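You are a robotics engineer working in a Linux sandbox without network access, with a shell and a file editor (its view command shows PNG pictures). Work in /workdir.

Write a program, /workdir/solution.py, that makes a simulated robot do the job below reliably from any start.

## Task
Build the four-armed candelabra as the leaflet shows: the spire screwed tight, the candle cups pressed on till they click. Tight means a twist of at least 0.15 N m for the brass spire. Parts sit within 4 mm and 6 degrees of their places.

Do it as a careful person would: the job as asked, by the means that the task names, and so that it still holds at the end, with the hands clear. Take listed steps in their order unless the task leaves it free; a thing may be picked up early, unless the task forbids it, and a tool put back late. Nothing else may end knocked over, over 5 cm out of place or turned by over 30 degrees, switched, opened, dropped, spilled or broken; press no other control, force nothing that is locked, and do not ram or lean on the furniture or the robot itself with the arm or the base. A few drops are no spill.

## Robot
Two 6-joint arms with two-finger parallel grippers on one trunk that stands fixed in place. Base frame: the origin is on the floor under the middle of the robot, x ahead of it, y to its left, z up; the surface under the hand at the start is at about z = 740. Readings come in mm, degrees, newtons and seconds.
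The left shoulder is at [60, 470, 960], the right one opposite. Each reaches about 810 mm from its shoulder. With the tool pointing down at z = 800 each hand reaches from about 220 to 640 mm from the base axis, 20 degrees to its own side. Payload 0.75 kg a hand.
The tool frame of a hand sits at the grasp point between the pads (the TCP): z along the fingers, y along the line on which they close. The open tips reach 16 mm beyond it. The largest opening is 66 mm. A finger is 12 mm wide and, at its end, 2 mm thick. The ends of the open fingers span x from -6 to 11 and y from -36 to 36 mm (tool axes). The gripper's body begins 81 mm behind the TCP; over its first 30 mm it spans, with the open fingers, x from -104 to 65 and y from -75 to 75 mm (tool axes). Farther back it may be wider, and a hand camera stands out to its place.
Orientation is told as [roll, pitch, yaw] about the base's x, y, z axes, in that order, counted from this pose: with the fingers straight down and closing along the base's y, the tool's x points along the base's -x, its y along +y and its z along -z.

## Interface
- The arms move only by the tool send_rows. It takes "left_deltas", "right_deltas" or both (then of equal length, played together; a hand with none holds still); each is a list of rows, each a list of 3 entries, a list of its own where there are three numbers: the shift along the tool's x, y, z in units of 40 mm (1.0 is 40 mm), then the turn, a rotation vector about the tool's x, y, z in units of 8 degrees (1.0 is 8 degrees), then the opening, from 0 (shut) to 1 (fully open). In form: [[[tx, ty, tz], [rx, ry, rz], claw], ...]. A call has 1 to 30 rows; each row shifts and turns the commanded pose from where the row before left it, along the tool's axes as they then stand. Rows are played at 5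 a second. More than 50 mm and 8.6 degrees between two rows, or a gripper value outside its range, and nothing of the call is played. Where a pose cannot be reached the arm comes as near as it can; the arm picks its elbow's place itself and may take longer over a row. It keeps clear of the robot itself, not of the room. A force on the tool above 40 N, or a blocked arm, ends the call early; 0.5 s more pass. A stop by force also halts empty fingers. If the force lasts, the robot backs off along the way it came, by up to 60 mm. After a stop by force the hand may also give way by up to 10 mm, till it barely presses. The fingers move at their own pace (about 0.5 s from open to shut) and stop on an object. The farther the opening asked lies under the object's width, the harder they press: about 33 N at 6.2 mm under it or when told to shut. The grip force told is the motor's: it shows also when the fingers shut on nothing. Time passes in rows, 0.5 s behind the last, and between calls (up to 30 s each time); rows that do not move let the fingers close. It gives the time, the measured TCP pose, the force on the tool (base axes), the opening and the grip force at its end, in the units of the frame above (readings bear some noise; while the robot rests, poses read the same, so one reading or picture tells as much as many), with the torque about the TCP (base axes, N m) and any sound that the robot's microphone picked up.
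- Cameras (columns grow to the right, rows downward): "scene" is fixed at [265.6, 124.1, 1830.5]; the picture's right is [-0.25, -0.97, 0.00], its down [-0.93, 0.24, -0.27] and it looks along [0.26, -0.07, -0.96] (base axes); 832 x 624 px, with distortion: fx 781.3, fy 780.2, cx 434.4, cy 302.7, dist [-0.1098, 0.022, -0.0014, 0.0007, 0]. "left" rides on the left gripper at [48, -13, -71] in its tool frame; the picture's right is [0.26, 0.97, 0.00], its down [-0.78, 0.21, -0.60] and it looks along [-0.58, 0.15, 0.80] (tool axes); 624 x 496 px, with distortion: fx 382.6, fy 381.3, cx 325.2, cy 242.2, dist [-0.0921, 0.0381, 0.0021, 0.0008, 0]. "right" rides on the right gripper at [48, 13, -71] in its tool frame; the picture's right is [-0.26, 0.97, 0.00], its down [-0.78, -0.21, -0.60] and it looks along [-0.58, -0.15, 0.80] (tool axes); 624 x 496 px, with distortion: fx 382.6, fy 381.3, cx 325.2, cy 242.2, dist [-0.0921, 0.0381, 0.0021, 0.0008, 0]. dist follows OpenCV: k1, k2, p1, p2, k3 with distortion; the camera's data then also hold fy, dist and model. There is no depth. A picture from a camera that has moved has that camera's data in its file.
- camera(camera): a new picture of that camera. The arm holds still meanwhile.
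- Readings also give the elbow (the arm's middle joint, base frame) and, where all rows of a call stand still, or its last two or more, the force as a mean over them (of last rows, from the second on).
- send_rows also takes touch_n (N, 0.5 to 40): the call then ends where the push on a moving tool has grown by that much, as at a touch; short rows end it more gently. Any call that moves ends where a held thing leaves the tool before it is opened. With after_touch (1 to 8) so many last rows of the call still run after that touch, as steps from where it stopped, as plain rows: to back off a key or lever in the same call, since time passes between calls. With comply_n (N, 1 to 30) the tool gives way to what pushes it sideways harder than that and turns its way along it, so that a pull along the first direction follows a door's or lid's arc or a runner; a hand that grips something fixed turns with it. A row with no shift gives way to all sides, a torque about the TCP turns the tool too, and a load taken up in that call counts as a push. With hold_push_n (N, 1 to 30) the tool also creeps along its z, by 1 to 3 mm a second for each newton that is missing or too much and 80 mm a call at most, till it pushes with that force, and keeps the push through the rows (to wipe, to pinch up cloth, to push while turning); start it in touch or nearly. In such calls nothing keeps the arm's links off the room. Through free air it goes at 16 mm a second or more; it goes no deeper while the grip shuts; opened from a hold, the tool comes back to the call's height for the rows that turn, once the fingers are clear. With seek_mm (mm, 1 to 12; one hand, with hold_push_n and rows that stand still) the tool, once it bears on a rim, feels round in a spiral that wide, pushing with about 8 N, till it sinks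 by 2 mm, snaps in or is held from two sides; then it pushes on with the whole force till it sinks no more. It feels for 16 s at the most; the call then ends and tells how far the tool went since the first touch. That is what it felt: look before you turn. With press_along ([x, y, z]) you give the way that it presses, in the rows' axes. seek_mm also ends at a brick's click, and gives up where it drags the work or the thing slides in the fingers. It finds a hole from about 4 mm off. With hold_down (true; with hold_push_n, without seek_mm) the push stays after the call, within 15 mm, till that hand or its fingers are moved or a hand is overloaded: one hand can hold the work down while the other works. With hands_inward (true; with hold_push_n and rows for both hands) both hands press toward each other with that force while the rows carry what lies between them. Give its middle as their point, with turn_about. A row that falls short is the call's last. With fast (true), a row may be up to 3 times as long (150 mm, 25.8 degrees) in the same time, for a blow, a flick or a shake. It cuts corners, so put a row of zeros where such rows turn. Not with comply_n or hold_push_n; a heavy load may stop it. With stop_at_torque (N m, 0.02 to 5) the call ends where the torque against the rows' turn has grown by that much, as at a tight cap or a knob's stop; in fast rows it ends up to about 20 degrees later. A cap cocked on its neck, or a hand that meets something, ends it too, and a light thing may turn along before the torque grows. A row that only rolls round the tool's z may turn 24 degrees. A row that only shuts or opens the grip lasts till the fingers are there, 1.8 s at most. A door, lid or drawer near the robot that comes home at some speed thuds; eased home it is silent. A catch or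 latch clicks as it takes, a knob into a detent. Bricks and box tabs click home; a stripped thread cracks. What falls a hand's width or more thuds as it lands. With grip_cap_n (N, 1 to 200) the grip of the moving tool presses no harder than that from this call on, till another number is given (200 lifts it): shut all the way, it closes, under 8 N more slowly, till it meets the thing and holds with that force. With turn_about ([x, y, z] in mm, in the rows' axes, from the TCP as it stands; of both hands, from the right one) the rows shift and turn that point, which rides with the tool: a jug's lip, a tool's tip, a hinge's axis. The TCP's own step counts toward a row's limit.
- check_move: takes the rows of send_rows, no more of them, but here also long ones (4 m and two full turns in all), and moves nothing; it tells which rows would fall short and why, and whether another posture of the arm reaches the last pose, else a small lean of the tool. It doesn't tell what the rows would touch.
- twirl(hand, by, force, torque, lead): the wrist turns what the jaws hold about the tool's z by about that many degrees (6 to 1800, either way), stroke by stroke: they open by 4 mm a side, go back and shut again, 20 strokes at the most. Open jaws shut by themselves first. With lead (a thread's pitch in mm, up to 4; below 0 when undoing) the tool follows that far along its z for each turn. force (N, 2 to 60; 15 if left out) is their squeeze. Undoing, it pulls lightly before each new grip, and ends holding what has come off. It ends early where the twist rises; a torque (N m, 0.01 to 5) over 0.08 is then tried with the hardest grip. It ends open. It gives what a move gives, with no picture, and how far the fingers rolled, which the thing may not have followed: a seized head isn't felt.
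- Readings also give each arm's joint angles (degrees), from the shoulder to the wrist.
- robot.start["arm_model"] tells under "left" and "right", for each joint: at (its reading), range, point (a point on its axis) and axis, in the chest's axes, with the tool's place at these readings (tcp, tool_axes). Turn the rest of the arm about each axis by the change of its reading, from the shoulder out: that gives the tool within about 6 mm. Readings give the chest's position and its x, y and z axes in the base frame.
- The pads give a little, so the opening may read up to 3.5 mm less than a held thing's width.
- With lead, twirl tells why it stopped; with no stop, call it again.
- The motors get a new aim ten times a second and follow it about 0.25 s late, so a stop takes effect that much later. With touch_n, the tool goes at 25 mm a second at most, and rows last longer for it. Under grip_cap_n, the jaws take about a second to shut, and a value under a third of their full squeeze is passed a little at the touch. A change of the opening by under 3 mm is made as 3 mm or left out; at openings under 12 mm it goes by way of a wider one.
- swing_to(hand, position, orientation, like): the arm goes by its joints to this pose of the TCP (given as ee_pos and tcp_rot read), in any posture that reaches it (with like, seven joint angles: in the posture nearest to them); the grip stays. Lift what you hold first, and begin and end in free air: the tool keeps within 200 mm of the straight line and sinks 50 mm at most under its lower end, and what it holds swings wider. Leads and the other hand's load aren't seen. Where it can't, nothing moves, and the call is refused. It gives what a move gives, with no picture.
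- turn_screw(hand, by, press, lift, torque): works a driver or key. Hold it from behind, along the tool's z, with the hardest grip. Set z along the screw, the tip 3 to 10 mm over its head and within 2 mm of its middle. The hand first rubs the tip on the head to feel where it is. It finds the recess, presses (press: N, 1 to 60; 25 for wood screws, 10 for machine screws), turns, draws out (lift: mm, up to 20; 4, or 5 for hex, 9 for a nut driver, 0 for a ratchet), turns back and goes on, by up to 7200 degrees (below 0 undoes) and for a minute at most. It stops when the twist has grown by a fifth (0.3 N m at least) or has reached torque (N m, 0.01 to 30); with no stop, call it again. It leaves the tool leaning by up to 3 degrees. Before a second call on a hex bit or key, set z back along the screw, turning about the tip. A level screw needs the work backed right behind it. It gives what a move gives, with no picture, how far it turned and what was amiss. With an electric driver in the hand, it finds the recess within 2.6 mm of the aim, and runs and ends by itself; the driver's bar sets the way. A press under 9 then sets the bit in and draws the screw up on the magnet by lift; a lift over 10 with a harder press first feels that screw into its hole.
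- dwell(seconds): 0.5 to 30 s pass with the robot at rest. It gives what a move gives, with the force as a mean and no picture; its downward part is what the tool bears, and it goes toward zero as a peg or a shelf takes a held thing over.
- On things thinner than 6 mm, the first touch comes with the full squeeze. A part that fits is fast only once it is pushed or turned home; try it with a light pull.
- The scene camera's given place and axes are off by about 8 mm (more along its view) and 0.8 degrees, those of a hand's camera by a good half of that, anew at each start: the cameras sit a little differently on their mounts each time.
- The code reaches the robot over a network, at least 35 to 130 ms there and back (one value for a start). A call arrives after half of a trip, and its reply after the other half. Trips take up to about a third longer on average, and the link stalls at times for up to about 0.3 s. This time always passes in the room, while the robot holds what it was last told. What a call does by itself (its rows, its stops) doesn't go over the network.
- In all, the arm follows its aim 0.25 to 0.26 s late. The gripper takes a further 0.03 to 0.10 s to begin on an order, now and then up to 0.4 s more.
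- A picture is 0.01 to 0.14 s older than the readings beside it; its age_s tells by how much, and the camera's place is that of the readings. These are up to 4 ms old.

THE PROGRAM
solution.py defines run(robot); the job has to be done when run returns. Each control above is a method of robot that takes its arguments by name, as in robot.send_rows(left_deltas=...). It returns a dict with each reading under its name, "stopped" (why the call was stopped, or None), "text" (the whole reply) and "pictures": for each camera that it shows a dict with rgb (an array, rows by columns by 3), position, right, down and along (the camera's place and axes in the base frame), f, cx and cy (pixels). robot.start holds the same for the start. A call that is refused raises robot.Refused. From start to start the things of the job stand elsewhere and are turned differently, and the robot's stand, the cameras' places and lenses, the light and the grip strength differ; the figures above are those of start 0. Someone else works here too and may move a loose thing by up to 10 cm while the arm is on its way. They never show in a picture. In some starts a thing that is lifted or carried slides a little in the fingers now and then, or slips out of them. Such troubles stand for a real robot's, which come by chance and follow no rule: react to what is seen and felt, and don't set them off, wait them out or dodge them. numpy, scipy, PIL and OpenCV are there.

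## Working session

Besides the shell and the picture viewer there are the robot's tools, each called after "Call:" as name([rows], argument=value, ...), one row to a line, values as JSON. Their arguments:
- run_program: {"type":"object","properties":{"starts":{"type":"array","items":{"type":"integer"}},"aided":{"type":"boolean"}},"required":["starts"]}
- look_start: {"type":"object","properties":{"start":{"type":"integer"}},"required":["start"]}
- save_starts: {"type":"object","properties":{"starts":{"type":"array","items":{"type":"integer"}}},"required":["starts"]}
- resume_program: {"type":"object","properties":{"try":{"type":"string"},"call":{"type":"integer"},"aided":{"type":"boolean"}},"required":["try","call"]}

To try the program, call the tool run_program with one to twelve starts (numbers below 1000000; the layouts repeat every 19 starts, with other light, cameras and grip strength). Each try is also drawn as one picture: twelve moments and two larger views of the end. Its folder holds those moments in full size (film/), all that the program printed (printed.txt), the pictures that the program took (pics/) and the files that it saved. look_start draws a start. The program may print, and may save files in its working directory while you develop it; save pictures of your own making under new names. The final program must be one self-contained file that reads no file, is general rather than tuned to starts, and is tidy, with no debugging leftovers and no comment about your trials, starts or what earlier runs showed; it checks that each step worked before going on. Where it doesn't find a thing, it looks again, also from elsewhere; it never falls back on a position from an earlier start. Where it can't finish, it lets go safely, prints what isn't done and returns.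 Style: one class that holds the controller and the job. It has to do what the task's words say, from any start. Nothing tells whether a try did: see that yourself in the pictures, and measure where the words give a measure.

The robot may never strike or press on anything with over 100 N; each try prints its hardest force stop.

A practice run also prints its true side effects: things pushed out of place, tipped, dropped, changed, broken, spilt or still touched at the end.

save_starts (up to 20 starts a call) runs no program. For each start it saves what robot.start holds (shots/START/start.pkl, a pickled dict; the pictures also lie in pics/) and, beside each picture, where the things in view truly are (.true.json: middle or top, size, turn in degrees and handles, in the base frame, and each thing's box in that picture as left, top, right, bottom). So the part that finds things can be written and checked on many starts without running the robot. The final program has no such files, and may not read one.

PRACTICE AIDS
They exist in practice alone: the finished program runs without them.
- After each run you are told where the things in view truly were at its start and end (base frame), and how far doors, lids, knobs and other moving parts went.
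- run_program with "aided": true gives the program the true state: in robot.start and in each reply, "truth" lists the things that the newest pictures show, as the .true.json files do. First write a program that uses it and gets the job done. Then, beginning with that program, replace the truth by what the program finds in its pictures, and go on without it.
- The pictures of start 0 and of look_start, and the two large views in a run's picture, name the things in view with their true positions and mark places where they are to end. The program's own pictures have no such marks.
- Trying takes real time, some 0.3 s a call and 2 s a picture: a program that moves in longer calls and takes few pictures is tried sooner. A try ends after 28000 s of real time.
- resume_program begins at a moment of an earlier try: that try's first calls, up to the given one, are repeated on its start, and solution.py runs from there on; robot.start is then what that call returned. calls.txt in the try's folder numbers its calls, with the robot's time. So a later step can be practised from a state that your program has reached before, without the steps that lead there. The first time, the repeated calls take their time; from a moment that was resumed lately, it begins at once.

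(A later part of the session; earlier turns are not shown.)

```bash
cd /workdir && cat src/e_find.py src/f_room.py
```

```text
# ---------------------------------------------------------------- finding things

CELL = 2.0
TABLE_LOW, TABLE_HIGH = np.array([216.0, -680.0, 734.0]), np.array([824.0, 600.0, 846.0])


def read_map(view, image, points):
    pixels = np.clip(np.rint(project(view, points)[0]).astype(int), 0, np.array(image.shape[::-1]) - 1)
    return image[pixels[:, 1], pixels[:, 0]]


def find_tray(views):
    """The tray's pose, from its green felt and then from its edges."""
    xs, ys = np.arange(250, 800, 4.0), np.arange(-600, 600, 4.0)
    points, green = lattice(xs, ys, [TABLE + FELT]), 0
    for view in views:
        green = green + in_sight(view, points) * (read_map(view, colour_ratios(view.rgb)[1], points) - view.cast[0] < -0.25)
    patches, _ = ndimage.label(np.reshape(green > 1, (len(xs), len(ys))))
    felt = points[patches.ravel() == np.bincount(patches[patches > 0], minlength=2)[1:].argmax() + 1]
    centre, _, angle = cv2.minAreaRect(felt[:, :2].astype(np.float32))
    guess = shift(*centre, TABLE) @ turn(2, rad((angle + 45) % 90 - 45))
    return fit([belief(make_tray(), guess, (10.0, 0.01))], views, (10, 6, 3, 2), cover_of([]), budget=400).pose


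def find_leaflet(marks):
    """The pose of the leaning leaflet's lower edge, from the marks on its print."""
    marks = marks[(marks[:, 2] > 785) & (marks[:, 2] < 1020) & (np.abs(marks[:, 0] - 290 - 0.57 * marks[:, 2]) < 70)]
    terms, weight = np.c_[np.ones(len(marks)), marks[:, 1]], np.ones(len(marks))
    ahead = marks[:, 0] - 0.57 * (marks[:, 2] - TABLE)
    for _ in range(20):
        line = np.linalg.lstsq(terms * weight[:, None], ahead * weight, rcond=None)[0]
        weight = 1 / np.hypot(1, (terms @ line - ahead) / 2)
    middle = np.mean(np.percentile(marks[weight > 0.5, 1], [0.5, 99.5]))
    return shift(line[0] + line[1] * middle, middle, TABLE) @ turn(2, -np.arctan(line[1]))


def metal_volume(views, low, high):
    """For each cell, the share of the views that see metal there; copper counts below zero."""
    counts = np.ceil((high - low) / (4 * CELL)).astype(int)
    blocks = lattice(*map(np.arange, counts)) * 4
    centres = low + (blocks + 1.5) * CELL
    seen = np.array([in_sight(v, centres, margin=3.0) for v in views])
    metal = [colour_maps(v)[..., 3] for v in views]
    votes = sum(s * read_map(v, cv2.dilate(np.abs(m), np.ones((13, 13))), centres) for v, m, s in zip(views, metal, seen))
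    likely = (votes > 0.6 * seen.sum(0)) & (seen.sum(0) >= 2)
    cells = (blocks[likely, None] + lattice(*[np.arange(4)] * 3)).reshape(-1, 3)
    seen, share = np.repeat(seen[:, likely], 64, 1), np.zeros((2, len(cells)))
    for view, image, mine in zip(views, metal, seen):
        found = read_map(view, image, low + cells[mine] * CELL)
        share[:, mine] += [np.abs(found), found]
    volume = np.zeros(counts * 4, np.float32)
    volume[tuple(cells.T)] = (share[0] / seen.sum(0)) ** 3 * np.where(share[1] < -0.2 * share[0], -1, 1)
    return volume


def spread_out(points, count):
    """So many of the points, each as far as can be from those before it."""
    chosen, distance = [], norm(points - points.mean(0)) + 1000
    for _ in range(count):
        chosen.append(points[distance.argmax()])
        distance = np.minimum(distance, norm(points - chosen[-1]))
    return np.array(chosen)


def orientations(folds, step, most_tilt):
    """Turns, about a step apart, that look different on a shape with so many folds (0: round)."""
    tilts = np.arange(0, most_tilt + 1e-6, step)
    ways = np.array([(t, a) for t in tilts for a in np.arange(0, 2 * np.pi - step / 2, step / max(np.sin(t), 1e-3))])
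    spins = turn(2, np.arange(0, 2 * np.pi / folds - 1e-6, step) if folds else [0.0])
    return ((turn(2, ways[:, 1]) @ turn(1, ways[:, 0]))[:, None] @ spins).reshape(-1, 4, 4)


@cache
def template(kind):
    """Probes inside and around a shape, in many orientations, and the weight of each."""
    shape, (anchor, most_tilt) = SHAPES[kind], SEARCH[kind]
    cloud, tree = shape.cloud[shape.cloud[:, 2] < (28 if kind == "foot" else 99)], cKDTree(shape.cloud[:, :3])
    exposed = np.all([tree.query(cloud[:, :3] + d * cloud[:, 3:])[0] > 0.85 * d for d in (4.5, 9)], 0)
    around = spread_out(cloud[exposed], 96)
    inside = spread_out(cloud, 48)
    probes = np.vstack([inside[:, :3] - 2.2 * inside[:, 3:], around[:, :3] + 4.5 * around[:, 3:]]) - anchor
    turns = orientations(0, rad(4), rad(most_tilt)) if kind == "foot" else orientations(shape.folds, rad(15), rad(most_tilt))
    sideways = np.clip(1.05 - 1.4 * np.abs(turns[:, 2, :3] @ around[:, 3:].T), 0.02, 1)
    weights = np.hstack([np.full((len(turns), 48), 1 / 48), -0.8 * sideways / sideways.sum(1, keepdims=True)])
    return turns @ shift(*-np.array(anchor)), np.rint(carry(turns, probes) / CELL).astype(np.int32), weights.T.astype(np.float32)


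def propose(kind, volume, low, count):
    """Distinct poses at which the shape fills the volume best and has free space around it."""
    shape, (turns, probes, weights) = SHAPES[kind], template(kind)
    border = np.abs(probes).max() + 1
    field = np.pad((np.clip(volume, 0, 1) * 50).astype(np.uint8), border)
    offsets = (probes @ field.strides).T.astype(np.int32)
    cells = 2 * np.argwhere(ndimage.uniform_filter(volume, 3)[::2, ::2, ::2] > 0.4)
    seeds, field = ((cells + border) @ field.strides).astype(np.int32), field.ravel()
    if not len(seeds):
        return []
    first = sum(field[seeds[:, None] + offsets[k]] for k in range(5))
    tally = np.cumsum(np.bincount(first.ravel(), minlength=256)[::-1])[::-1]
    seed, way = np.nonzero(first >= max(50, np.argmax(tally < 500000) - 1))
    score = sum(field[seeds[seed] + offset[way]] * weight[way] for offset, weight in zip(offsets, weights)) / 50
    order, poses = np.argsort(-score)[:40000], []
    found, score = shift(*(low + cells[seed[order]] * CELL).T) @ turns[way[order]], score[order]
    marks = [[0, 0, -22], [0, 0, 28], [PIN, 0, 45]] if kind == "arm" else [[0, 0, 0], [0, 0, 40]]
    places, middles = carry(found, np.array(marks)), carry(found, shape.middle[None])[:, 0]
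    while len(poses) < count and len(score) and score.max() > 0.08:
        best = score.argmax()
        poses.append(found[best])
        score[norm(places - places[best]).max(1) < 12] = 0
        score[norm(middles - middles[best]) < 20] *= 0.85
    return poses


def carve(volume, low, shape, pose, margin):
    """Empties the cells in and near a shape."""
    points, cells = carry(pose, shape.cloud[:, :3]), np.argwhere(volume)
    cells = cells[norm(low + cells * CELL - points.mean(0)) < 2 * shape.reach]
    distance, nearest = cKDTree(points).query(low + cells * CELL)
    inside = np.sum((low + cells * CELL - points[nearest]) * (shape.cloud[nearest, 3:] @ pose[:3, :3].T), 1) < 0
    volume[tuple(cells[(distance < margin) | (inside & (distance < 20))].T)] = 0


def overlap(a, b):
    """The share of the smaller part that runs through the other."""
    a, b = sorted((a, b), key=lambda part: len(SHAPES[part.kind].cloud))
    points, cloud = carry(invert(b.pose) @ a.pose, SHAPES[a.kind].inner), SHAPES[b.kind].cloud
    distance, nearest = cKDTree(cloud[:, :3]).query(points)
    return np.mean((np.sum((points - cloud[nearest, :3]) * cloud[nearest, 3:], 1) < 0) & (distance < 15) | (distance < 2))


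def cover_of(parts):
    return np.vstack([np.zeros((0, 3))] + [carry(p.pose, SHAPES[p.kind].screen) for p in parts]).astype(np.float32)


def joint_shape(parts):
    """Several parts as one shape, in the frame of the first."""
    return solid([moved(SHAPES[p.kind], invert(parts[0].pose) @ p.pose) for p in parts], rod=parts[0].kind == "foot")


def move_together(parts, pose):
    """Moves the first part to this pose and the others with it; returns the change."""
    change = pose @ invert(parts[0].pose)
    for part in parts:
        part.pose = change @ part.pose
    return change


def over_floor(tray, points):
    """How high points lie over the table or the tray."""
    local = carry(invert(tray), points)
    return local[..., 2] - FELT * np.all(np.abs(local[..., :2]) < TRAY_HALF, -1)


def judge(kind, pose, views, cover, tray, spans=(3, 2), budget=110):
    """A part fitted from this guess, with a merit that tells how well it explains the pictures."""
    shape = SHAPES[kind]
    views = best_views(views, shape, pose, 6)
    cover = cover[norm(cover[:, :2] - pose[:2, 3]) < 200]
    part = fit([belief(shape, pose, (6.0, 0.25))], views, spans, cover, budget=budget)
    lowest = np.percentile(over_floor(tray, carry(part.pose, shape.cloud[:, :3])), 0.5)
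    resting = np.interp(lowest, [-9, -3, 10, 14], [0.5, 1, 1, 0.85]) * (1 + 0.03 * part.pose[2, 2])
    coloured = min(1, filled(shape, part.pose, views, cover, PAINT[kind]) / 0.75)
    merit = part.support / USUAL_SUPPORT[kind] * min(1, part.count / 150) * coloured * resting
    return SimpleNamespace(kind=kind, pose=part.pose, merit=merit)


def rested(kind, pose, tray):
    """The pose moved up or down onto the floor."""
    return shift(0, 0, -np.percentile(over_floor(tray, carry(pose, SHAPES[kind].cloud[:, :3])), 0.3)) @ pose


def look_alikes(part):
    """Poses at which a part looks much the same as at its own."""
    if part.kind == "foot":
        return part.pose @ turn(2, rad([0, 22.5, 45, 67.5]))
    waist = shift(0, 0, dict(hub=13.4, pan=9, knop=17, stem=30, cup=25).get(part.kind, 0))
    return [part.pose] + [part.pose @ waist @ turn(0, np.pi) @ invert(waist)] * bool(waist[2, 3])


def find_parts(views, wanted, volume, low, known, tray, least_merit):
    """Looks for so many parts of each kind in the volume, apart from the known ones."""
    found = []
    for part in known:
        carve(volume, low, SHAPES[part.kind], part.pose, 9 if part.kind == "foot" else 4)
    for kinds, effort, least in [(("foot", "knop"), 5, 0.7), (wanted, 4, 0.75), (wanted, 16, 0.7), (wanted, 40, 0)]:
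        missing = {kind: wanted.get(kind, 0) - sum(p.kind == kind for p in found) for kind in kinds}
        cover, pool = cover_of(known + found), []
        for kind in (kind for kind in kinds if missing[kind]):
            guesses = propose(kind, PAINT[kind] * volume, low, effort + 3 * missing[kind])
            spans = (12, 8, 5, 3) if kind == "foot" else (5, 3)
            rough = sorted((judge(kind, pose, views, cover, tray, spans, 70) for pose in guesses), key=lambda p: -p.merit)
            fine = [judge(kind, pose, views, cover, tray) for p in rough[:effort // 4 + 2 * missing[kind]] for pose in look_alikes(p)]
            fine = sorted(fine, key=lambda p: -p.merit)
            pool += fine + [judge(kind, rested(kind, p.pose, tray), views, cover, tray, (3, 3, 2)) for p in fine[:2 * missing[kind]]]
        for part in sorted(pool, key=lambda p: -p.merit):
            if missing[part.kind] and part.merit > max(least, least_merit) and all(overlap(part, p) < 0.12 for p in known + found):
                found.append(part)
                missing[part.kind] -= 1
                carve(volume, low, SHAPES[part.kind], part.pose, 9 if part.kind == "foot" else 4)
    return found


def filled(shape, pose, views, cover, paint):
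    """The share of the shape's visible picture that has its colour."""
    points, found = carry(pose, shape.inner), [np.zeros(1)]
    for view in views:
        around = project(view, points[in_sight(view, points, cover)])[0][:, None] + [[-1.5, 0], [1.5, 0], [0, 1.5], [0, -1.5]]
        found += [(paint * sample(colour_maps(view), around)[..., 3]).max(1)] if len(around) else []
    return np.mean(np.clip(np.concatenate(found), 0, 1))


def best_views(views, shape, pose, count):
    """The views that show most of the shape, and largest."""
    points = carry(pose, shape.inner)
    worth = np.array([in_sight(v, points).mean() ** 2 * v.lens[0, 0] / norm(v.pose[:3, 3] - points[0]) for v in views])
    return [views[i] for i in np.argsort(-worth)[:count] if worth[i] > 0.1]


SHAPES = make_shapes()
# For each kind: a point deep inside it, and the largest tilt at which it is looked for.
SEARCH = dict(foot=((0, 0, 16), 16), knop=((0, 0, 17), 180), hub=((0, 0, 25), 180), stem=((0, 0, 26), 180), pan=((0, 0, 5), 180),
              cup=((0, 0, 22), 180), spire=((0, 0, 9), 180), arm=((0, 0, 12), 180))
PAINT = dict.fromkeys(SEARCH, 1) | {"knop": -1}
COUNT = dict(foot=1, stem=1, hub=1, knop=1, spire=1, arm=4, pan=4, cup=4)
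USUAL_SUPPORT = dict(foot=0.35, stem=0.46, hub=0.42, knop=0.44, spire=0.5, arm=0.46, pan=0.55, cup=0.35)
LEAST_MERIT, LEAST_SUPPORT = 0.55, 0.1


# ---------------------------------------------------------------- room to move

FAR, FIELD_CELL, GRAZE = 30.0, 1.5, 1.5
PEG = solid([turned([4, 0, 4, 13, 0, 13])])
STAND = [((-400, -900, 0), (205, 900, 800)), ((-400, -360, 0), (100, 360, 2000)),
         ((-50, 360, 0), (170, 580, 1000)), ((-50, -580, 0), (170, -360, 1000))]


def distance_to_shape(shape, pose, points):
    if not hasattr(shape, "field"):
        shape.corner = shape.skin[:, :3].min(0) - FAR - 2
        cells = np.rint((shape.skin[:, :3] - shape.corner) / FIELD_CELL).astype(int)
        empty = np.ones(cells.max(0) + int(FAR / FIELD_CELL) + 2, bool)
        empty[tuple(cells.T)] = False
        shape.field = np.minimum(ndimage.distance_transform_edt(empty, FIELD_CELL), FAR).astype(np.float32)
    cells = np.rint((carry(invert(pose), points) - shape.corner) / FIELD_CELL).astype(int)
    return shape.field.ravel()[np.ravel_multi_index(np.moveaxis(cells, -1, 0), shape.field.shape, mode="clip")]


def distance_to_box(frame, low, high, points):
    local = carry(invert(frame), points)
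    beyond = np.maximum(low - local, local - high)
    return norm(np.maximum(beyond, 0)) + np.minimum(beyond.max(-1), 0)


def distances(room, points):
    """How far points lie from the room's boxes, shapes and robot blocks; FAR at the most."""
    flat = points.reshape(-1, 3)
    out, (x, y, z) = np.full(len(flat), FAR), flat.T.copy()
    lowest, highest = flat.min(0), flat.max(0)
    for low, high, measure in room:
        if (low < highest).all() and (high > lowest).all():
            near = np.flatnonzero((z < high[2]) & (z > low[2]) & (x > low[0]) & (x < high[0]) & (y > low[1]) & (y < high[1]))
            if len(near):
                out[near] = np.minimum(out[near], measure(flat[near]))
    return out.reshape(points.shape[:-1])


def obstacle(corners, measure):
    return corners.min(0) - FAR, corners.max(0) + FAR, measure


def shape_obstacle(shape, pose):
    return obstacle(carry(pose, shape.cloud[:, :3]), partial(distance_to_shape, shape, pose))


def box_obstacle(frame, low, high):
    return obstacle(carry(frame, lattice(*zip(low, high))), partial(distance_to_box, frame, np.array(low), np.array(high)))


def block_obstacle(shape, pose):
    def measure(points):
        return (carry(invert(pose), points) @ shape.planes[:, :3].T + shape.planes[:, 3]).max(1) - 8
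    return obstacle(carry(pose, shape.corners), measure)


def furniture(tray, leaflet):
    boxes = [(tray, (-900, -1500, -300), (900, 1500, -GRAZE)), (tray, (*-TRAY_HALF, -9), (*TRAY_HALF, FELT - GRAZE)),
             (leaflet @ turn(1, rad(30)), (-2, -228, -10), (150, 228, 305))] + [(np.eye(4), *box) for box in STAND]
    return [box_obstacle(*box) for box in boxes] + [shape_obstacle(PEG, tray @ shift(x, y, FELT)) for x, y, _, _ in PEGS]


def hand_probes(tip_spacing, spacing):
    """Points on the shut hand: place, how each follows the opening, and the room that it needs."""
    finger = FINGERS[0].surface
    finger = np.vstack([thinned(finger[finger[:, 2] > -6], tip_spacing), thinned(finger[finger[:, 2] <= -6], spacing / 2)])
    body = thinned(np.vstack([b.surface for b in GRIPPER]), spacing)
    need = np.interp(finger[:, 2], [-60, -10, 10], [6, 2.5, 0.7])
    return np.vstack([np.c_[finger * [1, side, 1], np.full(len(finger), side / 2), need] for side in (1, -1)]
                     + [np.c_[body, np.tile([0, 9], (len(body), 1))]])


HAND_PROBES, COARSE_PROBES = hand_probes(3.5, 17), hand_probes(9, 24)
HAND_CORNERS = np.insert(np.vstack([carry(pose, b.corners) for b, pose in hand_blocks(np.eye(4), 20)]), 3, 1, axis=1)
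FOREARM_PROBES = thinned(FOREARM_BLOCK.surface[FOREARM_BLOCK.surface[:, 0] > -220], 26)


def hand_points(tool, gap, probes=HAND_PROBES):
    return carry(tool, probes[:, :3] + np.outer(probes[:, 3], [0, gap, 0]))


def spare_room(room, hand, q, gap, probes=HAND_PROBES, load=None):
    """By how much an arm, and the points that it carries, have more room than they need, at each posture."""
    _, wrist, tool = links(hand, q)
    points = [hand_points(tool, gap, probes), carry(wrist, FOREARM_PROBES)] + ([] if load is None else [carry(tool, load)])
    need = np.r_[probes[:, 4], np.full(len(FOREARM_PROBES), 12), np.zeros(0 if load is None else len(load))]
    return (distances(room, np.concatenate(points, -2)) - need).min(-1)


# ---------------------------------------------------------------- grasps

# Where a part may be taken: a place, the width there, the fingers' headings and skews in degrees, and a merit.
EVERY_WAY, SKEWED = range(0, 360, 15), range(-75, 91, 15)
GRIP_SITES = dict(
    foot=[((0, 0, 48), 7, [0], [0], 0), ((0, 0, 60), 7, [0], [0], -0.3)],
    stem=[((0, 0, 27), 37.4, [0], [0], 0), ((0, 0, 58), 20, [0], [0], -0.8)],
    hub=[((0, 0, 33), 24.8, [0, 22, 45, 68], [0], 0), ((0, 0, 25), 24.8, [45], [0], 0),
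         ((SOCKET, 0, 17), 18.8, range(0, 360, 30), [0], -0.8)],
    knop=[((0, 0, 17), 28.6, [0], [0], 0)],
    spire=[((0, 0, 8), 22.4, [0], [0], 0), ((0, 0, 12), 22.4, [0], [0], 0), ((0, 0, 26.5), 18.6, [0], [0], -0.1)],
    arm=[((0, 0, 7), 13, EVERY_WAY, [0], 0), ((0, 0, 15), 13, EVERY_WAY, [0], 0), ((PIN, 0, 14), 13.6, EVERY_WAY, [0], -0.9)],
    pan=[((0, 0, 8.7), 48.2, [0], [0], 0)],
    cup=[((0, 0, 21), 25, [0], [0], 0), ((0, 0, 29), 25, [0], [0], 0), ((0, 0, 3), 17.6, [0], [0], -0.8)])
# Grasps that are only good enough to fetch a part from an awkward place.
ROUGH_SITES = dict(
    foot=[], pan=[], hub=[((0, 0, 20), 40, [0, 45], [90], 0)],
    stem=[((0, 0, z), width, [0], SKEWED[2:9], 0) for z, width in ((24, 38), (32, 38), (57, 24))],
    knop=[((0, 0, 17), 34, [0], SKEWED, 0)],
    spire=[((0, 0, z), width, [0], SKEWED[1:10], 0) for z, width in ((5, 24), (9, 24), (26, 19), (38, 8))]
    + [((0, 0, 29), 58, [0], [80, 85, 90, 95, 100], -0.5)],
    arm=[((x, 0, z), width, [75, 90, 105, 255, 270, 285], [skew, -skew], merit) for x, z, width, skew, merit in (
        (0, -12, 8, 0, 0), (0, 20, 13, 0, 0), (PIN, 12, 14, 0, 0), (PIN, 33, 7, 0, -0.5), (31, 4.5, 7, 25, -0.5),
        (17, 18, 7, 90, -0.5), (52, -15, 7, 90, -0.5))],
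    cup=[((0, 0, z), width, [0], SKEWED, 0) for z, width in ((5, 20), (19, 38), (23, 32), (28, 32))])
PAD_MIDDLE = 3.0


def pinch(points, tool, opening):
    """Where fingers that close from this opening meet the points: the width, its middle and both contact patches."""
    x, y, z = carry(invert(tool), points).T
    low, high, slant = (np.interp(z, FINGER_SLICES[::-1, 0], FINGER_SLICES[::-1, i]) for i in (1, 2, 3))
    between = (z < 15.5) & (x > low) & (x < high) & (np.abs(y) - slant < opening / 2)
    if not between.any():
        return 0, 0, []
    x, y, z, slant = x[between], y[between], z[between], slant[between]
    ends = [np.max(side * y - slant) for side in (1, -1)]
    return sum(ends), (ends[0] - ends[1]) / 2, [np.c_[x, z][side * y - slant > end - 0.6] for side, end in zip((1, -1), ends)]


@cache
def grasps(kind, rough=False):
    """The ways to hold a part: the tool's pose on it, the width, the opening beforehand, a merit and a leeway."""
    shape, found = SHAPES[kind], []
    points, back = thinned(shape.skin, 1.3)[:, :3], shift(0, 0, -np.arange(0, 40, 8.0))
    depths, offside, spares = ([8, 12, 14.5], 0.4, [12, 7]) if rough else ([2, 6, 9, 12], 0, [16, 11, 8])
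    for place, width, headings, skews, merit in GRIP_SITES[kind] * (kind != "arm" or not rough) + ROUGH_SITES[kind] * rough:
        near = points[norm(points - place) < 50]
        for heading, skew, tilt, depth in lattice(headings, skews, range(0, 170, 10), depths):
            for roll in (0, 180):
                tool = shift(*place) @ turn(2, rad(heading)) @ turn(0, rad(skew)) @ turn(1, rad(180 + tilt)) @ turn(2, rad(roll))
                tool = tool @ shift(-PAD_MIDDLE * (kind != "spire" or tilt > 0), 0, -depth)
                gap, middle, patches = pinch(near, tool, width + 12)
                if abs(middle) > 0.7 + 10 * offside or not 0.9 * width - 1 - 20 * offside < gap < width + 7:
                    continue
                tool, contact = tool @ shift(0, middle * rough, 0), np.vstack(patches)
                askew = norm(patches[0].mean(0) - patches[1].mean(0))
                if askew > max(3, offside * gap) or not -14 < contact[:, 1].mean() < 13 + 2 * rough:
                    continue
                for opening in np.minimum(gap + np.array(spares), OPEN):
                    if distance_to_shape(shape, np.eye(4), hand_points(tool @ back, opening, COARSE_PROBES)).min() > 2.2:
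                        shallow = np.interp(contact[:, 1].mean(), [-14, -4, 6, 9, 12, 15], [0.5, 0, 0, 0.25, 1.2, 2.5])
                        firm = 0.1 * min(norm(contact.std(0)), 4) - 3 * rough * askew / gap
                        found.append((tool, gap, opening, merit + firm - shallow + (opening - gap) / 25, 2.0 * rough))
                        break
    return found


def grasp_table(found):
    return SimpleNamespace(**dict(zip(("tools", "widths", "openings", "merits", "leeways"), map(np.array, zip(*found)))))


def symmetries(kind):
    return turn(2, np.arange(0, 2 * np.pi - 1e-6, 2 * np.pi / (SHAPES[kind].folds or 36)))


def nearest_like(kind, pose, other):
    """Among the poses at which a part looks as at this one, the nearest to the other."""
    folds, between = SHAPES[kind].folds, invert(pose) @ other
    angle = np.arctan2(between[1, 0] - between[0, 1], between[0, 0] + between[1, 1])
    return pose @ turn(2, np.round(angle * folds / (2 * np.pi)) * 2 * np.pi / folds if folds else angle)


# The leans, in degrees, at which a part rests on a flat top.
RESTS = dict(foot=[0], stem=[0, 90], hub=[0], knop=[0, 90], spire=[0, 95], arm=[90, -90], pan=[0], cup=[0, 78])
WAITING_PLACES = [(290, 120), (290, -170), (330, 290), (330, -300), (470, 0)]
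MASS = dict(foot=0.6, stem=0.3, hub=0.35, knop=0.12, spire=0.08, arm=0.09, pan=0.05, cup=0.06)
STROKE, TIGHT, THREAD, PITCH, SPIRE_OPENING = rad(160), 0.15, 6.0, 1.0, 38.0
HOVER, LIFT, REGRASP, MOUTH_RANGE, PECK, PUSHING_GAP = 48.0, 40.0, 2.0, 48.0, 6.0, 4.0
JOINT_LEVERS = np.array([600.0, 600.0, 450.0, 200.0, 220.0, 120.0])


def remoteness(kind, pose):
    """How far a pose is from the shoulder on whose side of the tray parts of this kind mostly lie."""
    return norm(pose[:3, 3] - shoulder("left" if kind == "arm" else "right"))


# How high a part stays before it is screwed or pressed home.
PROUD = dict(spire=THREAD, cup=5.0)
# How each part sits on its host, and how far it slides on.
SEATS = dict(stem=("foot", shift(0, 0, 34)[None], 152), hub=("foot", shift(0, 0, 100)[None], 86),
             knop=("foot", shift(0, 0, 140)[None], 46), spire=("foot", shift(0, 0, 174)[None], 12),
             arm=("hub", QUARTERS @ shift(SOCKET, 0, 26.7), TENON), pan=("arm", shift(PIN, 0, 24.6)[None], 20.8),
             cup=("arm", shift(PIN, 0, 34.6)[None], 10.8))
```

```bash
cd /workdir && cat src/m_ctl.py
```

```text
# ---------------------------------------------------------------- the controller and the job

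PARK = rad([0, -20, 100, 0, 80, 0])
SURVEY = rad([[21, -6, 103, 10, 92, 12], [-16, -18, 131, 78, 62, 68], [-8, 9, 90, 64, 40, 105],
              [10, 42, 39, 42, 84, 101], [43, 23, 74, 23, 40, 59], [35, 43, 29, -21, 81, -92],
              [44, 32, 49, -44, 104, -92], [76, 18, 84, -64, 77, -117], [65, 0, 114, -74, 86, -46]])
# Per arm: joint offsets, wrist backlash, then the camera's shift and turn on its mount.
ARM_SPREAD = np.r_[rad([2, 1.5, 1.5, 3, 2, 2, 0.15, 0.15]), [5.0] * 3, rad([0.4] * 3)]
SCENE_SPREAD = np.r_[[12.0] * 3, rad([1.0] * 3)]
# A joint rests off its command by sag (per N m of load) and, against its motion, by friction.
SAG = rad([0, 0.17, 0.15, 0.5, 0.7, 0.5])
COMPLIANCE = rad([0.72, 0.3, 0.28, 1.0, 1.2, 3.0])
FRICTION, LOAD_FRICTION = rad([0.26, 0.10, 0.13, 0.08, 0.08, 0.15]), rad([0, 0.096, 0.096, 0, 0, 0])
# How far a held part may be from where it is thought to be, along and about the tool's axes.
GRIP_SPREAD = np.array([2, 0.5, 2, 0.04, 0.12, 0.04])
# How much is in doubt about where things are, and how many steps may pass without a part being built in.
NOTHING, SOMETHING, EVERYTHING, PATIENCE = 0, 1, 2, 30


class Trouble(Exception):
    """A step did not work out."""


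class CandelabraBuilder:
    """Controls the two arms and builds the candelabra."""

    def __init__(self, robot):
        self.robot, self.reply = robot, robot.start
        self.arms = {}
        for hand in HANDS:
            q = read_joints(self.reply, hand)
            mount = invert(read_pose(self.reply, hand)) @ told_camera_pose(robot.start["pictures"][hand])
            self.arms[hand] = SimpleNamespace(
                q=q, command=q - SAG * gravity_torque(hand, q), mount=mount, errors=np.zeros(len(ARM_SPREAD)),
                lag=np.zeros((2, 6)), usual_lag=np.zeros((2, 6)), rows=np.inf, opening=OPEN, held=None, grip=None, load=0.0)
        self.scene_errors = np.zeros(6)
        self.casts, self.sample_views = dict.fromkeys(HANDS + ("scene",), (0.0, 0.0)), {}
        self.tray = self.leaflet = self.rack = self.site = self.pending = None
        self.furniture, self.parts, self.built = [], [], []
        self.doubt, self.patience, self.faults = NOTHING, PATIENCE, []
        self.chance = np.random.default_rng(0)

    # ------------------------------------------------------------ readings

    def call(self, control, **arguments):
        self.reply = getattr(self.robot, control)(**arguments)
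        self.listen(self.reply)
        for hand, arm in self.arms.items():
            arm.q = read_joints(self.reply, hand)
        return self.reply

    def listen(self, reply):
        """A click tells that the cup in the hand has gone home."""
        for arm in self.arms.values():
            if arm.held and arm.held.kind == "cup" and any(sound in str(reply.get("heard")) for sound in ("snap", "click")):
                arm.held.fast = True
        return reply

    def joint_error(self, hand, q, errors=None):
        """By how much the links lie off the motors' angles q."""
        errors = self.arms[hand].errors if errors is None else errors
        play = np.tanh(gravity_torque(hand, q) / 0.05) * np.r_[0, 0, 0, errors[6:8], 0]
        return errors[:6] + play

    def joints(self, hand):
        return self.arms[hand].q + self.joint_error(hand, self.arms[hand].q)

    def tool(self, hand):
        return forward(hand, self.joints(hand))

    def mount(self, hand, errors=None):
        arm = self.arms[hand]
        return nudged(arm.mount, (arm.errors if errors is None else errors)[8:])

    def gap(self, hand):
        return self.reply[hand + "_finger_gap"]

    def snap(self, camera):
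        """A new picture with its calibrated camera."""
        picture = self.listen(self.robot.camera(camera=camera))["pictures"][camera]
        lens = np.array([[picture["f"], 0, picture["cx"]], [0, picture["fy"], picture["cy"]], [0, 0, 1.0]])
        told = told_camera_pose(picture)
        if camera in HANDS:
            arm = self.arms[camera]
            crept = inverse(camera, told @ invert(arm.mount))
            arm.q = crept if np.abs(crept - arm.q).max() < rad(2) else arm.q
        view = SimpleNamespace(camera=camera, rgb=picture["rgb"], lens=lens, dist=np.array(picture["dist"], float), told=told,
                               motors={h: self.arms[h].q for h in HANDS}, gaps={h: self.gap(h) for h in HANDS}, maps=[])
        self.sample_views[camera] = view
        return self.locate(view)

    def locate(self, view):
        view.joints = {h: q + self.joint_error(h, q) for h, q in view.motors.items()}
        view.tools = {h: forward(h, q) for h, q in view.joints.items()}
        view.pose = (nudged(view.told, self.scene_errors) if view.camera == "scene"
                     else view.tools[view.camera] @ self.mount(view.camera))
        view.cast = self.casts[view.camera]
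        view.blocks = [b for h in HANDS for b in arm_blocks(h, view.joints[h], view.gaps[h])[:2 if h == view.camera else 8]]
        return view

    # ------------------------------------------------------------ motion

    def rest_error(self, hand, q, rising):
        """Where joints come to rest, from their command, after rising or falling to q."""
        torque, lag = gravity_torque(hand, q, self.arms[hand].load), self.arms[hand].lag
        friction = FRICTION + LOAD_FRICTION * np.abs(torque)
        return SAG * torque + np.where(rising, lag[1] - friction, lag[0] + friction)

    def rows_to(self, hand, commands):
        """Rows that take the commanded pose through these joint commands."""
        arm, rows = self.arms[hand], []
        for goal in commands:
            start, whole = arm.command, step_between(forward(hand, arm.command), forward(hand, goal))
            pieces = int(max(norm(whole[:3]) / 46, norm(whole[3:]) / rad(8.2))) + 1
            poses = forward(hand, np.linspace(start, goal, pieces + 1))
            for a, b in zip(poses, poses[1:]):
                step = step_between(np.eye(4), invert(a) @ b)
                rows.append([(step[:3] / 40).tolist(), (step[3:] / rad(8)).tolist(), arm.opening / OPEN])
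            arm.command = goal
        return rows

    def play(self, hand, rows, **options):
        """Plays rows. After a stop the command is taken anew from where the arm stands."""
        arm = self.arms[hand]
        arm.rows += len(rows)
        for first in range(0, len(rows), 30):
            stopped = self.call("send_rows", **{hand + "_deltas": rows[first:first + 30]}, **options)["stopped"]
            if stopped:
                arm.command = arm.q - SAG * gravity_torque(hand, arm.q, arm.load)
                arm.rows = self.arms[OTHER[hand]].rows = np.inf
                return stopped
        return None

    def anchor(self, hand):
        """Makes the robot's commanded pose the one reckoned here again, after a stop or after many rows."""
        arm = self.arms[hand]
        if arm.rows > 80 and not arm.held and np.minimum(arm.command - JOINT_MIN, JOINT_MAX - arm.command).min() > rad(8):
            tool = forward(hand, arm.command)
            angles = Rotation.from_matrix(tool[:3, :3] @ FINGERS_DOWN).as_euler("xyz", degrees=True)
            with suppress(self.robot.Refused):
                reply = self.call("swing_to", hand=hand, position=tool[:3, 3].tolist(), orientation=angles.tolist(),
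                                  like=np.insert(np.degrees(arm.command), 2, 0).tolist())
                arm.rows = np.inf if reply["stopped"] else 0

    def follow(self, hand, path, free=True, opening=None):
        """Takes the links through these joint angles, each joint led by its friction, and the fingers then to the opening."""
        arm = self.arms[hand]
        path = np.atleast_2d(path)
        path = path - self.joint_error(hand, path)
        at, error, commands = arm.q, arm.q - arm.command, []
        driven, rising = np.zeros(6, bool), np.zeros(6, bool)
        far = np.abs(path - arm.q).max(0) > rad(6)
        arm.lag = np.where(far, arm.usual_lag, arm.lag)
        for q in path:
            moves = np.abs(q - at) > rad([0.015, 0.015, 0.02, 0.05, 0.04, 0.12])
            rising, driven = np.where(moves, q > at, rising), driven | moves
            error, at = np.where(driven, self.rest_error(hand, q, rising), error), np.where(moves, q, at)
            commands.append(at - error)
        rows = self.rows_to(hand, commands)
        arm.opening = opening or arm.opening
        stopped = self.play(hand, rows + self.rows_to(hand, commands[-1:] * 2))
        if free and not stopped:
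            surprise = np.where(driven, np.clip(arm.q - at, -rad(0.8), rad(0.8)), 0)
            side = (rising.astype(int), np.arange(6))
            arm.lag[side] += 0.5 * surprise
            arm.usual_lag[side] += 0.3 * far * (arm.lag[side] - arm.usual_lag[side])
        return stopped

    def glide(self, hand, goal, pace=12.0, free=True):
        """Moves the tool along a straight line, by pace mm a row."""
        start = self.tool(hand)
        step = step_between(start, goal)
        count = int(max(norm(step[:3]) / pace, norm(step[3:]) / rad(5))) + 1
        path = inverse(hand, np.array([nudged(start, step * i / count) for i in range(1, count + 1)]))
        if not np.isfinite(path).all() or np.abs(np.diff(path, axis=0, prepend=[self.joints(hand)])).max() > 0.6:
            raise Trouble("a straight move is out of reach")
        return self.follow(hand, path, free)

    def relax(self, hand):
        """Takes the strain off the joints, so that the arm neither creeps nor springs away."""
        arm = self.arms[hand]
        neutral = (self.rest_error(hand, arm.q, True) + self.rest_error(hand, arm.q, False)) / 2
        self.play(hand, self.rows_to(hand, [arm.q - neutral]))

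    def push(self, hand, tool, force):
        """Sets the command so far beyond this pose of the tool that the fingertips press there with this force (N, base axes)."""
        q = inverse(hand, tool)
        q -= self.joint_error(hand, q)
        torque = jacobian(hand, q)[:3].T @ force / 1000
        rising, falling = self.rest_error(hand, q, True), self.rest_error(hand, q, False)
        command = q - (rising + falling + (rising - falling) * np.tanh(torque / 0.3)) / 2 + COMPLIANCE * torque
        return self.play(hand, self.rows_to(hand, [*np.linspace(self.arms[hand].command, command, 4)[1:], command, command]))

    def roll(self, hand, angle, pace=23.0, **options):
        """Rolls the tool round its z till the last joint has this angle, by pace degrees a row."""
        arm = self.arms[hand]
        change = np.degrees(angle - SIDE[hand] * arm.command[5])
        count = int(abs(change) / pace) + 1
        arm.command = np.r_[arm.command[:5], SIDE[hand] * angle]
        rows = [[[0, 0, 0], [0, 0, by / 8], arm.opening / OPEN] for by in [change / count] * count + [0, 0]]
        return self.play(hand, rows, **options)

    def settle(self, hand, goal, within=1.0, tries=3):
        """Corrects the tool till it is that near to the goal; returns how near it came."""
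        for attempt in range(tries + 1):
            step = step_between(self.tool(hand), goal)
            miss = max(norm(step[:3]), 40 * norm(step[3:]))
            if miss < within or attempt == tries or self.glide(hand, goal):
                return miss

    def sweep(self, hand, corners):
        """Goes by the joints through these postures, easing in and out. An empty hand opens at the end."""
        self.anchor(hand)
        route = np.vstack([self.joints(hand), corners])
        fine = np.concatenate([np.linspace(a, b, 40, endpoint=False) for a, b in zip(route, route[1:])] + [route[-1:]])
        poses = forward(hand, fine)
        steps = np.array([step_between(a, b) for a, b in zip(poses, poses[1:])])
        cost = np.max([norm(steps[:, :3]) / 42, norm(steps[:, 3:]) / rad(7.8),
                       np.abs(np.diff(fine, axis=0)).max(1) / rad(9)], 0)
        along = np.r_[0, np.cumsum(cost + 1e-9)]
        ease = min(0.45, along[-1] / 3)
        marks = np.r_[np.linspace(ease, along[-1] - ease, int(along[-1] - 2 * ease) + 2), along[-1]]
        path = np.column_stack([np.interp(marks, along, fine[:, j]) for j in range(6)])
        return self.follow(hand, path, opening=None if self.arms[hand].held else OPEN)

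    # ------------------------------------------------------------ calibration

    def calibrate(self, views):
        """Finds the joints' offsets and the cameras' true places from marks that the views share."""
        size = len(ARM_SPREAD)
        share = {"left": slice(0, size), "right": slice(size, 2 * size), "scene": slice(2 * size, None)}

        def camera_at(view, errors):
            if view.camera == "scene":
                return nudged(view.told, errors)
            hand, q = view.camera, view.motors[view.camera]
            return forward(hand, q + self.joint_error(hand, q, errors)) @ self.mount(hand, errors)

        result = adjust_bundle(views, lambda errors: np.array([camera_at(v, errors[share[v.camera]]) for v in views]),
                               np.r_[ARM_SPREAD, ARM_SPREAD, SCENE_SPREAD])
        for hand in HANDS:
            self.arms[hand].errors = result.errors[share[hand]]
        self.scene_errors = result.errors[share["scene"]]
        self.casts = {camera: colour_cast([v for v in views if v.camera == camera]) for camera in share}
        for view in views:
            self.locate(view)
        return result
```

```bash
cd /workdir && cat src/n_plan.py
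```

```text
    # ------------------------------------------------------------ planning

    def standing(self, *but):
        """The parts that are known to stand or lie somewhere."""
        but += tuple(arm.held for arm in self.arms.values())
        return [p for p in self.parts if p.sure and not any(p is b for b in but)]

    def room(self, *but):
        """The furniture and the parts as obstacles, the lost ones where they were last."""
        parts = self.standing(*but) + [p for p in self.parts if not p.sure]
        return self.furniture + [shape_obstacle(SHAPES[p.kind], p.pose) for p in parts]

    def other_arm(self, hand):
        """The other arm and what it holds, as obstacles."""
        other = OTHER[hand]
        arm, blocks = self.arms[other], arm_blocks(other, self.joints(other), self.gap(other))
        held = [shape_obstacle(SHAPES[arm.held.kind], self.tool(other) @ arm.grip)] if arm.held else []
        return [block_obstacle(*b) for b in blocks] + held

    def ease(self, hand, q):
        """How well the arm works in these postures: about 0 if well, and minus infinity if not at all."""
        motors = q - self.arms[hand].errors[:6]
        margin = np.degrees(np.minimum(motors - JOINT_MIN, JOINT_MAX - motors))
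        with np.errstate(invalid="ignore", over="ignore"):
            strain = np.sum([0, 0.5, 1, 0.5, 1, 0.5] * np.exp(-margin / [9, 4, 12, 9, 14, 9]), -1)
            return np.where(margin.min(-1) > 0, -strain, -np.inf)

    def options(self, hand, kind, poses, grips, rise, seat=False):
        """Rates taking or putting a part at each pose, in each of its like turns and with each grasp.

        Obstacles are left for check, which is only asked about the options that matter."""
        poses = poses[:, None] @ symmetries(kind)
        heights = ((invert(self.tray) @ poses)[:, :, None, 2:3] @ grips.tools)[..., 0, :]
        likely = (heights[..., 2] < 0.2) & (np.abs(heights[..., 1]) < 0.75) & (heights[..., 3] > 5)
        if seat and kind == "spire":
            likely &= (grips.tools[:, 2, 2] < -np.cos(rad(6))) & (grips.tools[:, 2, 3] < 24)
        likely[likely] = (heights[likely] @ HAND_CORNERS.T).min(-1) > -GRAZE
        pose, spin, grip = np.nonzero(likely)
        tools, score = poses[pose, spin] @ grips.tools[grip], np.full(likely.shape, -np.inf)
        score[likely] = self.ease(hand, inverse(hand, tools)) - (0.5 if seat else 1.5) * tools[:, 2, 1] ** 2
        return SimpleNamespace(hand=hand, poses=poses, grips=grips, rise=rise, seat=seat, score=score,
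                               best=score.max(1), checked=np.zeros(score.shape, bool))

    def check(self, table, entry, room):
        """Lowers the score of one option by how tight its way in and out is."""
        hand, grips, (pose, spin, grip) = table.hand, table.grips, entry
        tool = table.poses[pose, spin] @ grips.tools[grip]
        up = shift(0, 0, np.linspace(0, table.rise, int(table.rise / 16) + 2)[1:]) @ tool
        q = inverse(hand, np.concatenate([tool @ shift(0, 0, -np.array([0, 8, 22, HOVER])), up]))
        ease, spare = self.ease(hand, q), np.inf
        if ease.min() == -np.inf or np.abs(np.diff(q[np.r_[3:-1:-1, 4:len(q)]], axis=0)).max() > 0.5:
            spare = -1
        for postures, gap in [(q[:1], grips.openings[grip]), (q[1:4], grips.openings[grip]), (q[4:], grips.widths[grip]),
                              (q[3:4], grips.openings[grip] if table.seat else OPEN)]:
            spare = spare if spare < 0 else min(spare, spare_room(room, hand, postures, gap).min() + grips.leeways[grip])
        table.score[entry] -= np.exp(-spare / 3) + 0.5 * (ease[0] - ease.min()) if spare >= 0 else np.inf
        table.checked[entry], table.best[pose, grip] = True, table.score[pose, :, grip].max()

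    def best_moves(self, takes, goals, rests, room, least):
        """The best chain of moves from a take, by way of rests, to a goal; None if none scores above the least.

        Each argument holds one table for each hand. Returns the chain's score and its first move."""
        merits = takes[0].grips.merits
        while True:
            holding, resting = [np.array([t.best.max(0) for t in goals])], []
            for _ in range(2 if rests else 0):
                at_rest = np.array([t.best for t in rests])
                resting.append(np.max(at_rest + (merits + holding[-1])[:, None], (0, 2)) - REGRASP)
                holding.append(np.maximum(holding[-1], np.max(at_rest + resting[-1][:, None], 1)))
            total = np.array([t.best[0] for t in takes]) + merits + holding[-1]
            if total.max() <= least:
                return None
            hand, grip = np.unravel_index(total.argmax(), total.shape)
            chain = [(takes[hand], 0, grip)]
            for level in range(len(resting), 0, -1):
                if holding[level][hand, grip] > holding[level - 1][hand, grip]:
                    rest = np.argmax(at_rest[hand, :, grip] + resting[level - 1])
                    chain.append((rests[hand], rest, grip))
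                    onward = at_rest[:, rest] + merits + holding[level - 1]
                    hand, grip = np.unravel_index(onward.argmax(), onward.shape)
                    chain.append((rests[hand], rest, grip))
            chain.append((goals[hand], goals[hand].best[:, grip].argmax(), grip))
            chain = [(table, (pose, table.score[pose, :, grip].argmax(), grip)) for table, pose, grip in chain]
            if all(table.checked[entry] for table, entry in chain):
                (take, (_, spin, grip)), (put, (goal, put_spin, _)) = chain[:2]
                return SimpleNamespace(score=total.max(), hand=take.hand, start=take.poses[0, spin], grasp=take.grips.tools[grip],
                                       width=take.grips.widths[grip], opening=take.grips.openings[grip],
                                       firm=not take.grips.leeways[grip], end=put.poses[goal, put_spin],
                                       goal=goal if len(chain) == 2 else None)
            for table, entry in chain:
                if not table.checked[entry]:
                    self.check(table, entry, room)

    def rests(self, part, leans, away):
        """Poses with these leans in which a part can wait on free places of the table or the tray, so far from the site."""
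        shape, spots = SHAPES[part.kind], lattice(np.arange(275, 560, 15.0), np.arange(-440, 441, 20.0), [TABLE])
        spots[:, 2] -= over_floor(self.tray, spots)
        others = [shape_obstacle(SHAPES[p.kind], p.pose) for p in self.standing(part)] + self.furniture[2:]
        spokes = np.vstack([turn(2, np.arange(12) * np.pi / 6)[:, :3, 0], [0, 0, 0]])
        free = distances(others, spots[:, None] + 0.8 * shape.reach * spokes + [0, 0, 8]).min(1) > 14
        free &= np.abs(over_floor(self.tray, spots[:, None] + (0.8 * shape.reach + 11) * spokes)).max(1) < FELT / 2
        centre = self.built[0].pose if self.built else self.site
        spots = spots[free & (norm(spots[:, :2] - centre[:2, 3]) > away + shape.reach)]
        spots = np.unique([spots[norm(spots[:, :2] - wish).argmin()] for wish in WAITING_PLACES], axis=0)
        turns = [turn(2, yaw) @ turn(int(part.kind != "arm"), rad(lean)) @ shift(*-shape.middle)
                 for lean in leans for yaw in rad(np.arange(0, 360, 15) if lean else np.arange(0, 90, 15)[:1 + 2 * shape.folds])]
        poses = [rested(part.kind, shift(*spot) @ t, self.tray) for spot in spots for t in turns]
        if part.kind == "arm" and leans is RESTS["arm"]:
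            room, body = self.room(part, self.rack), shape.cloud[::4, :3]
            upright = [self.rack.pose @ shift(0, y, 0) @ way for y in RACK_HOLES for way in QUARTERS[::2]]
            poses += [pose for pose in upright if distances(room, carry(pose, body)).min() > 6]
        return np.array(poses)

    def choice_of(self, part, found):
        """A table of grasps whose merits are shuffled the more, the more often the part has given trouble."""
        grips = grasp_table(found)
        grips.merits = grips.merits + 0.25 * min(part.failures, 4) * self.chance.normal(size=len(found))
        return grips

    def plan_take(self, part, room, rough=False):
        """The best grasp of a part, whatever is to follow; None if there is none."""
        grips = self.choice_of(part, grasps(part.kind, rough))
        takes = [self.options(hand, part.kind, part.pose[None], grips, LIFT) for hand in HANDS]
        return self.best_moves(takes, takes, [], room, -30)

    def plan_move(self, part, goals, rise, least=-12.0, regrasp=True):
        """The first move of the best way to bring a part, held or not, to one of the goals; None if there is no way.

        The goals are seats that it enters from the height rise, or without that places to set it down."""
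        room, holder = self.room(part), next((arm for arm in self.arms.values() if arm.held is part), None)
        hold = [(invert(holder.grip), holder.width, holder.release, 0.0, 2.5)] if holder else []
        grips = self.choice_of(part, hold + grasps(part.kind) * (regrasp or not holder))
        takes = [self.options(hand, part.kind, part.pose[None], grips, LIFT) for hand in HANDS]
        fits = [self.options(hand, part.kind, goals, grips, rise or LIFT, bool(rise)) for hand in HANDS]
        for take, put in zip(takes, fits) if holder else ():
            take.checked[:], take.best[:] = True, -np.inf
            take.best[0, 0] = 0 if holder is self.arms[take.hand] else -np.inf
            put.best[:, 0] += 0 if holder.firm or not rise else -np.inf
        move = self.best_moves(takes, fits, [], room, least)
        least = move.score if move else least
        if regrasp and least < -REGRASP and (holder or self.best_moves(takes, takes, [], room, -30)):
            poses = self.rests(part, RESTS[part.kind], 100)
            rests = [self.options(hand, part.kind, poses, grips, LIFT) for hand in HANDS]
            move = self.best_moves(takes, fits, rests, room, least) or move
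        return move

    def plan_drag(self, foot, site):
        """The best grasp by which to slide the foot, which is too heavy to lift, to the site; None if there is none."""
        room, grips, end = self.room(foot), self.choice_of(foot, grasps("foot")), nearest_like("foot", site, foot.pose)
        way = np.array([nudged(foot.pose, share * step_between(foot.pose, end)) for share in np.linspace(0, 1, 6)])
        tables = [self.options(hand, "foot", way, grips, 10) for hand in HANDS]
        while True:
            total = np.array([table.score.mean(0) for table in tables]) + grips.merits
            hand, spin, grip = np.unravel_index(total.argmax(), total.shape)
            table, unchecked = tables[hand], np.flatnonzero(~tables[hand].checked[:, spin, grip])
            if total.max() == -np.inf:
                return None
            if not len(unchecked):
                return SimpleNamespace(score=total.max(), hand=table.hand, start=table.poses[0, spin], end=table.poses[-1, spin],
                                       grasp=grips.tools[grip], width=grips.widths[grip], opening=grips.openings[grip], firm=True, goal=0)
            self.check(table, (unchecked[0], spin, grip), room)

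    def plan_push(self, part):
        """The best stroke by which the fingertips push a part toward a shoulder: the hand, its first pose and its shift."""
        body, strokes = carry(part.pose, SHAPES[part.kind].cloud[::3, :3]), []
        middle, room, full_room = body.mean(0), self.room(part), self.room()
        behind, below, bearing, tilt, roll = lattice([7, 14, 24], [-3, 1, 5], *map(rad, (range(-90, 91, 15), range(0, 80, 10),
                                                                                         range(0, 360, 45)))).T
        turns = turn(2, bearing) @ turn(1, np.pi - tilt) @ turn(2, roll) @ shift(0, 0, -14)
        for heading, length in lattice(rad(range(0, 360, 15)), [40, 80, 140]):
            way = (self.tray @ turn(2, heading))[:3, 0]
            if distances(self.furniture, body + np.linspace(0, length, 8)[:, None, None] * way).min() < -2.5:
                continue
            tips = middle - np.outer(np.max((middle - body) @ way) + behind, way) - np.outer(below, UP)
            tools, slides = shift(*tips.T) @ turns, np.outer(length + behind, way)
            for hand in HANDS:
                gain = norm(middle - shoulder(hand)) - norm(middle + length * way - shoulder(hand))
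                if gain > 0.25 * length:
                    ease = np.minimum(*(self.ease(hand, inverse(hand, t)) for t in (tools, shift(*slides.T) @ tools)))
                    score = ease + gain / 25 + below / 6 - behind / 30
                    strokes += [(score[i], hand, tools[i], slides[i]) for i in np.flatnonzero(score > -np.inf)]
        back = shift(0, 0, -np.array([0, 12, 28, HOVER]))
        for _, hand, tool, slide in sorted(strokes, key=lambda stroke: -stroke[0]):
            if distances(full_room, hand_points(tool, PUSHING_GAP, COARSE_PROBES)).min() < 3:
                continue
            along = shift(*np.outer(np.linspace(0, 1, 16), slide).T) @ tool
            q = inverse(hand, np.concatenate([tool @ back, along, along[-1] @ back]))
            if self.ease(hand, q).min() > -np.inf and spare_room(full_room, hand, q[:4], PUSHING_GAP).min() > 3 \
                    and spare_room(room, hand, q[4:], PUSHING_GAP).min() > 3:
                return hand, tool, slide
        return None

    def route(self, hand, goal):
        """Postures by which the arm gets to the goal with room to spare."""
        arm, start, room = self.arms[hand], self.joints(hand), self.room() + self.other_arm(hand)
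        load = carry(arm.grip, thinned(SHAPES[arm.held.kind].cloud[:, :3], 7)) if arm.held else None
        gap = self.gap(hand) if arm.held else arm.opening
        ends = forward(hand, np.array([start, goal]))
        spare_at_ends = spare_room(room, hand, np.array([start, goal]), gap, COARSE_PROBES, load)

        def passable(a, b, margin):
            count = int(np.abs(b - a) @ JOINT_LEVERS / 24) + 2
            q = np.linspace(a, b, count)
            tools = forward(hand, q)
            away = np.maximum(norm(tools[:, None, :3, 3] - ends[:, :3, 3]), 100 * norm(q[:, None] - [start, goal]))
            wanted = np.minimum(margin, (spare_at_ends - 1.5 + 0.2 * away).min(1))
            return all(np.all(spare_room(room, hand, q[k::4], gap, COARSE_PROBES, load) >= wanted[k::4]) for k in range(min(4, count)))

        raised = shift(0, 0, np.array([50, 110, 180, 250]))[:, None] @ ends
        across = [nudged(a, step_between(a, b) * share) for a, b in raised for share in (1 / 3, 2 / 3)]
        tucked = np.array([start, goal]) + rad([[0, -15, 0, 0, 0, 0], [0, -35, 10, 0, 0, 0]])[:, None]
        vias = np.vstack([inverse(hand, np.concatenate([*raised, across, ends @ shift(0, 0, -70)])), *tucked, PARK])
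        for margin, extra in ((16, 0), (12, 30), (5, 60)):
            scatter = np.linspace(start, goal, extra) + self.chance.normal(size=(extra, 6)) * rad([20, 20, 25, 30, 25, 30])
            nodes = np.vstack([vias, scatter])
            nodes = nodes[self.ease(hand, nodes) > -np.inf]
            nodes = np.vstack([start, goal, nodes[spare_room(room, hand, nodes, gap, COARSE_PROBES, load) > margin]])
            cost, clear = norm((nodes[:, None] - nodes) * JOINT_LEVERS) + 40, set()
            while True:
                before = sparse.csgraph.dijkstra(cost, indices=1, return_predecessors=True)[1]
                if before[0] < 0:
                    break
                path = [0]
                while path[-1] != 1:
                    path.append(before[path[-1]])
                for i, j in zip(path, path[1:]):
                    if (i, j) not in clear and not passable(nodes[i], nodes[j], margin):
                        cost[i, j] = cost[j, i] = 0
                        break
                    clear.add((i, j))
                else:
                    return nodes[path[1:]]
        return None

    def viewpoints(self, hand, points, eyes, ranges=(170, 220, 290), heights=(12, 28, 45, 62), avoid=()):
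        """Postures, the best first, in which a hand's camera sees the points from another side than these eyes."""
        centre = points.mean(0)
        bearing, height, distance, roll = lattice(rad(np.arange(0, 360, 15)), rad(heights), ranges,
                                                  rad([0, -35, 35, -70, 70, -110, 110, 180])).T
        aimed = shift(*centre) @ turn(2, bearing) @ turn(0, -np.pi / 2 - height) @ turn(2, roll) @ shift(0, 0, -distance)
        cameras = aimed @ turn(0, rad(-9))
        q = inverse(hand, cameras @ invert(self.mount(hand)))
        score = 0.5 * self.ease(hand, q) - distance / 200 - 0.1 * np.nan_to_num(norm(q - self.joints(hand)))
        for eye in eyes:
            score -= 2.5 * np.abs(aimed[:, :3, 2] @ unit(centre - eye)) ** 3
        room, cover, rated = self.room() + self.other_arm(hand) + list(avoid), cover_of(self.standing()), []
        cover = cover[norm(cover - centre) < 260]
        screens = arm_blocks(OTHER[hand], self.joints(OTHER[hand]), self.gap(OTHER[hand]))
        order = np.argsort(-score)[:np.sum(score > -np.inf)]
        for batch in (order[i:i + 20] for i in range(0, len(order), 20)):
            if len(rated) > 2 and score[batch[0]] < max(merit for merit, _ in rated):
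                break
            for i in batch[spare_room(room, hand, q[batch], OPEN, COARSE_PROBES) > 14]:
                view = copy(self.sample_views[hand])
                view.pose, view.blocks = cameras[i], screens + hand_blocks(forward(hand, q[i]), OPEN)[:2]
                facing_eye = points + 6 * unit(cameras[i, :3, 3] - points)
                rated.append((score[i] - 4 * (1 - in_sight(view, facing_eye, cover).mean()), i))
        return [q[i] for _, i in sorted(rated, reverse=True)[:5]]
```

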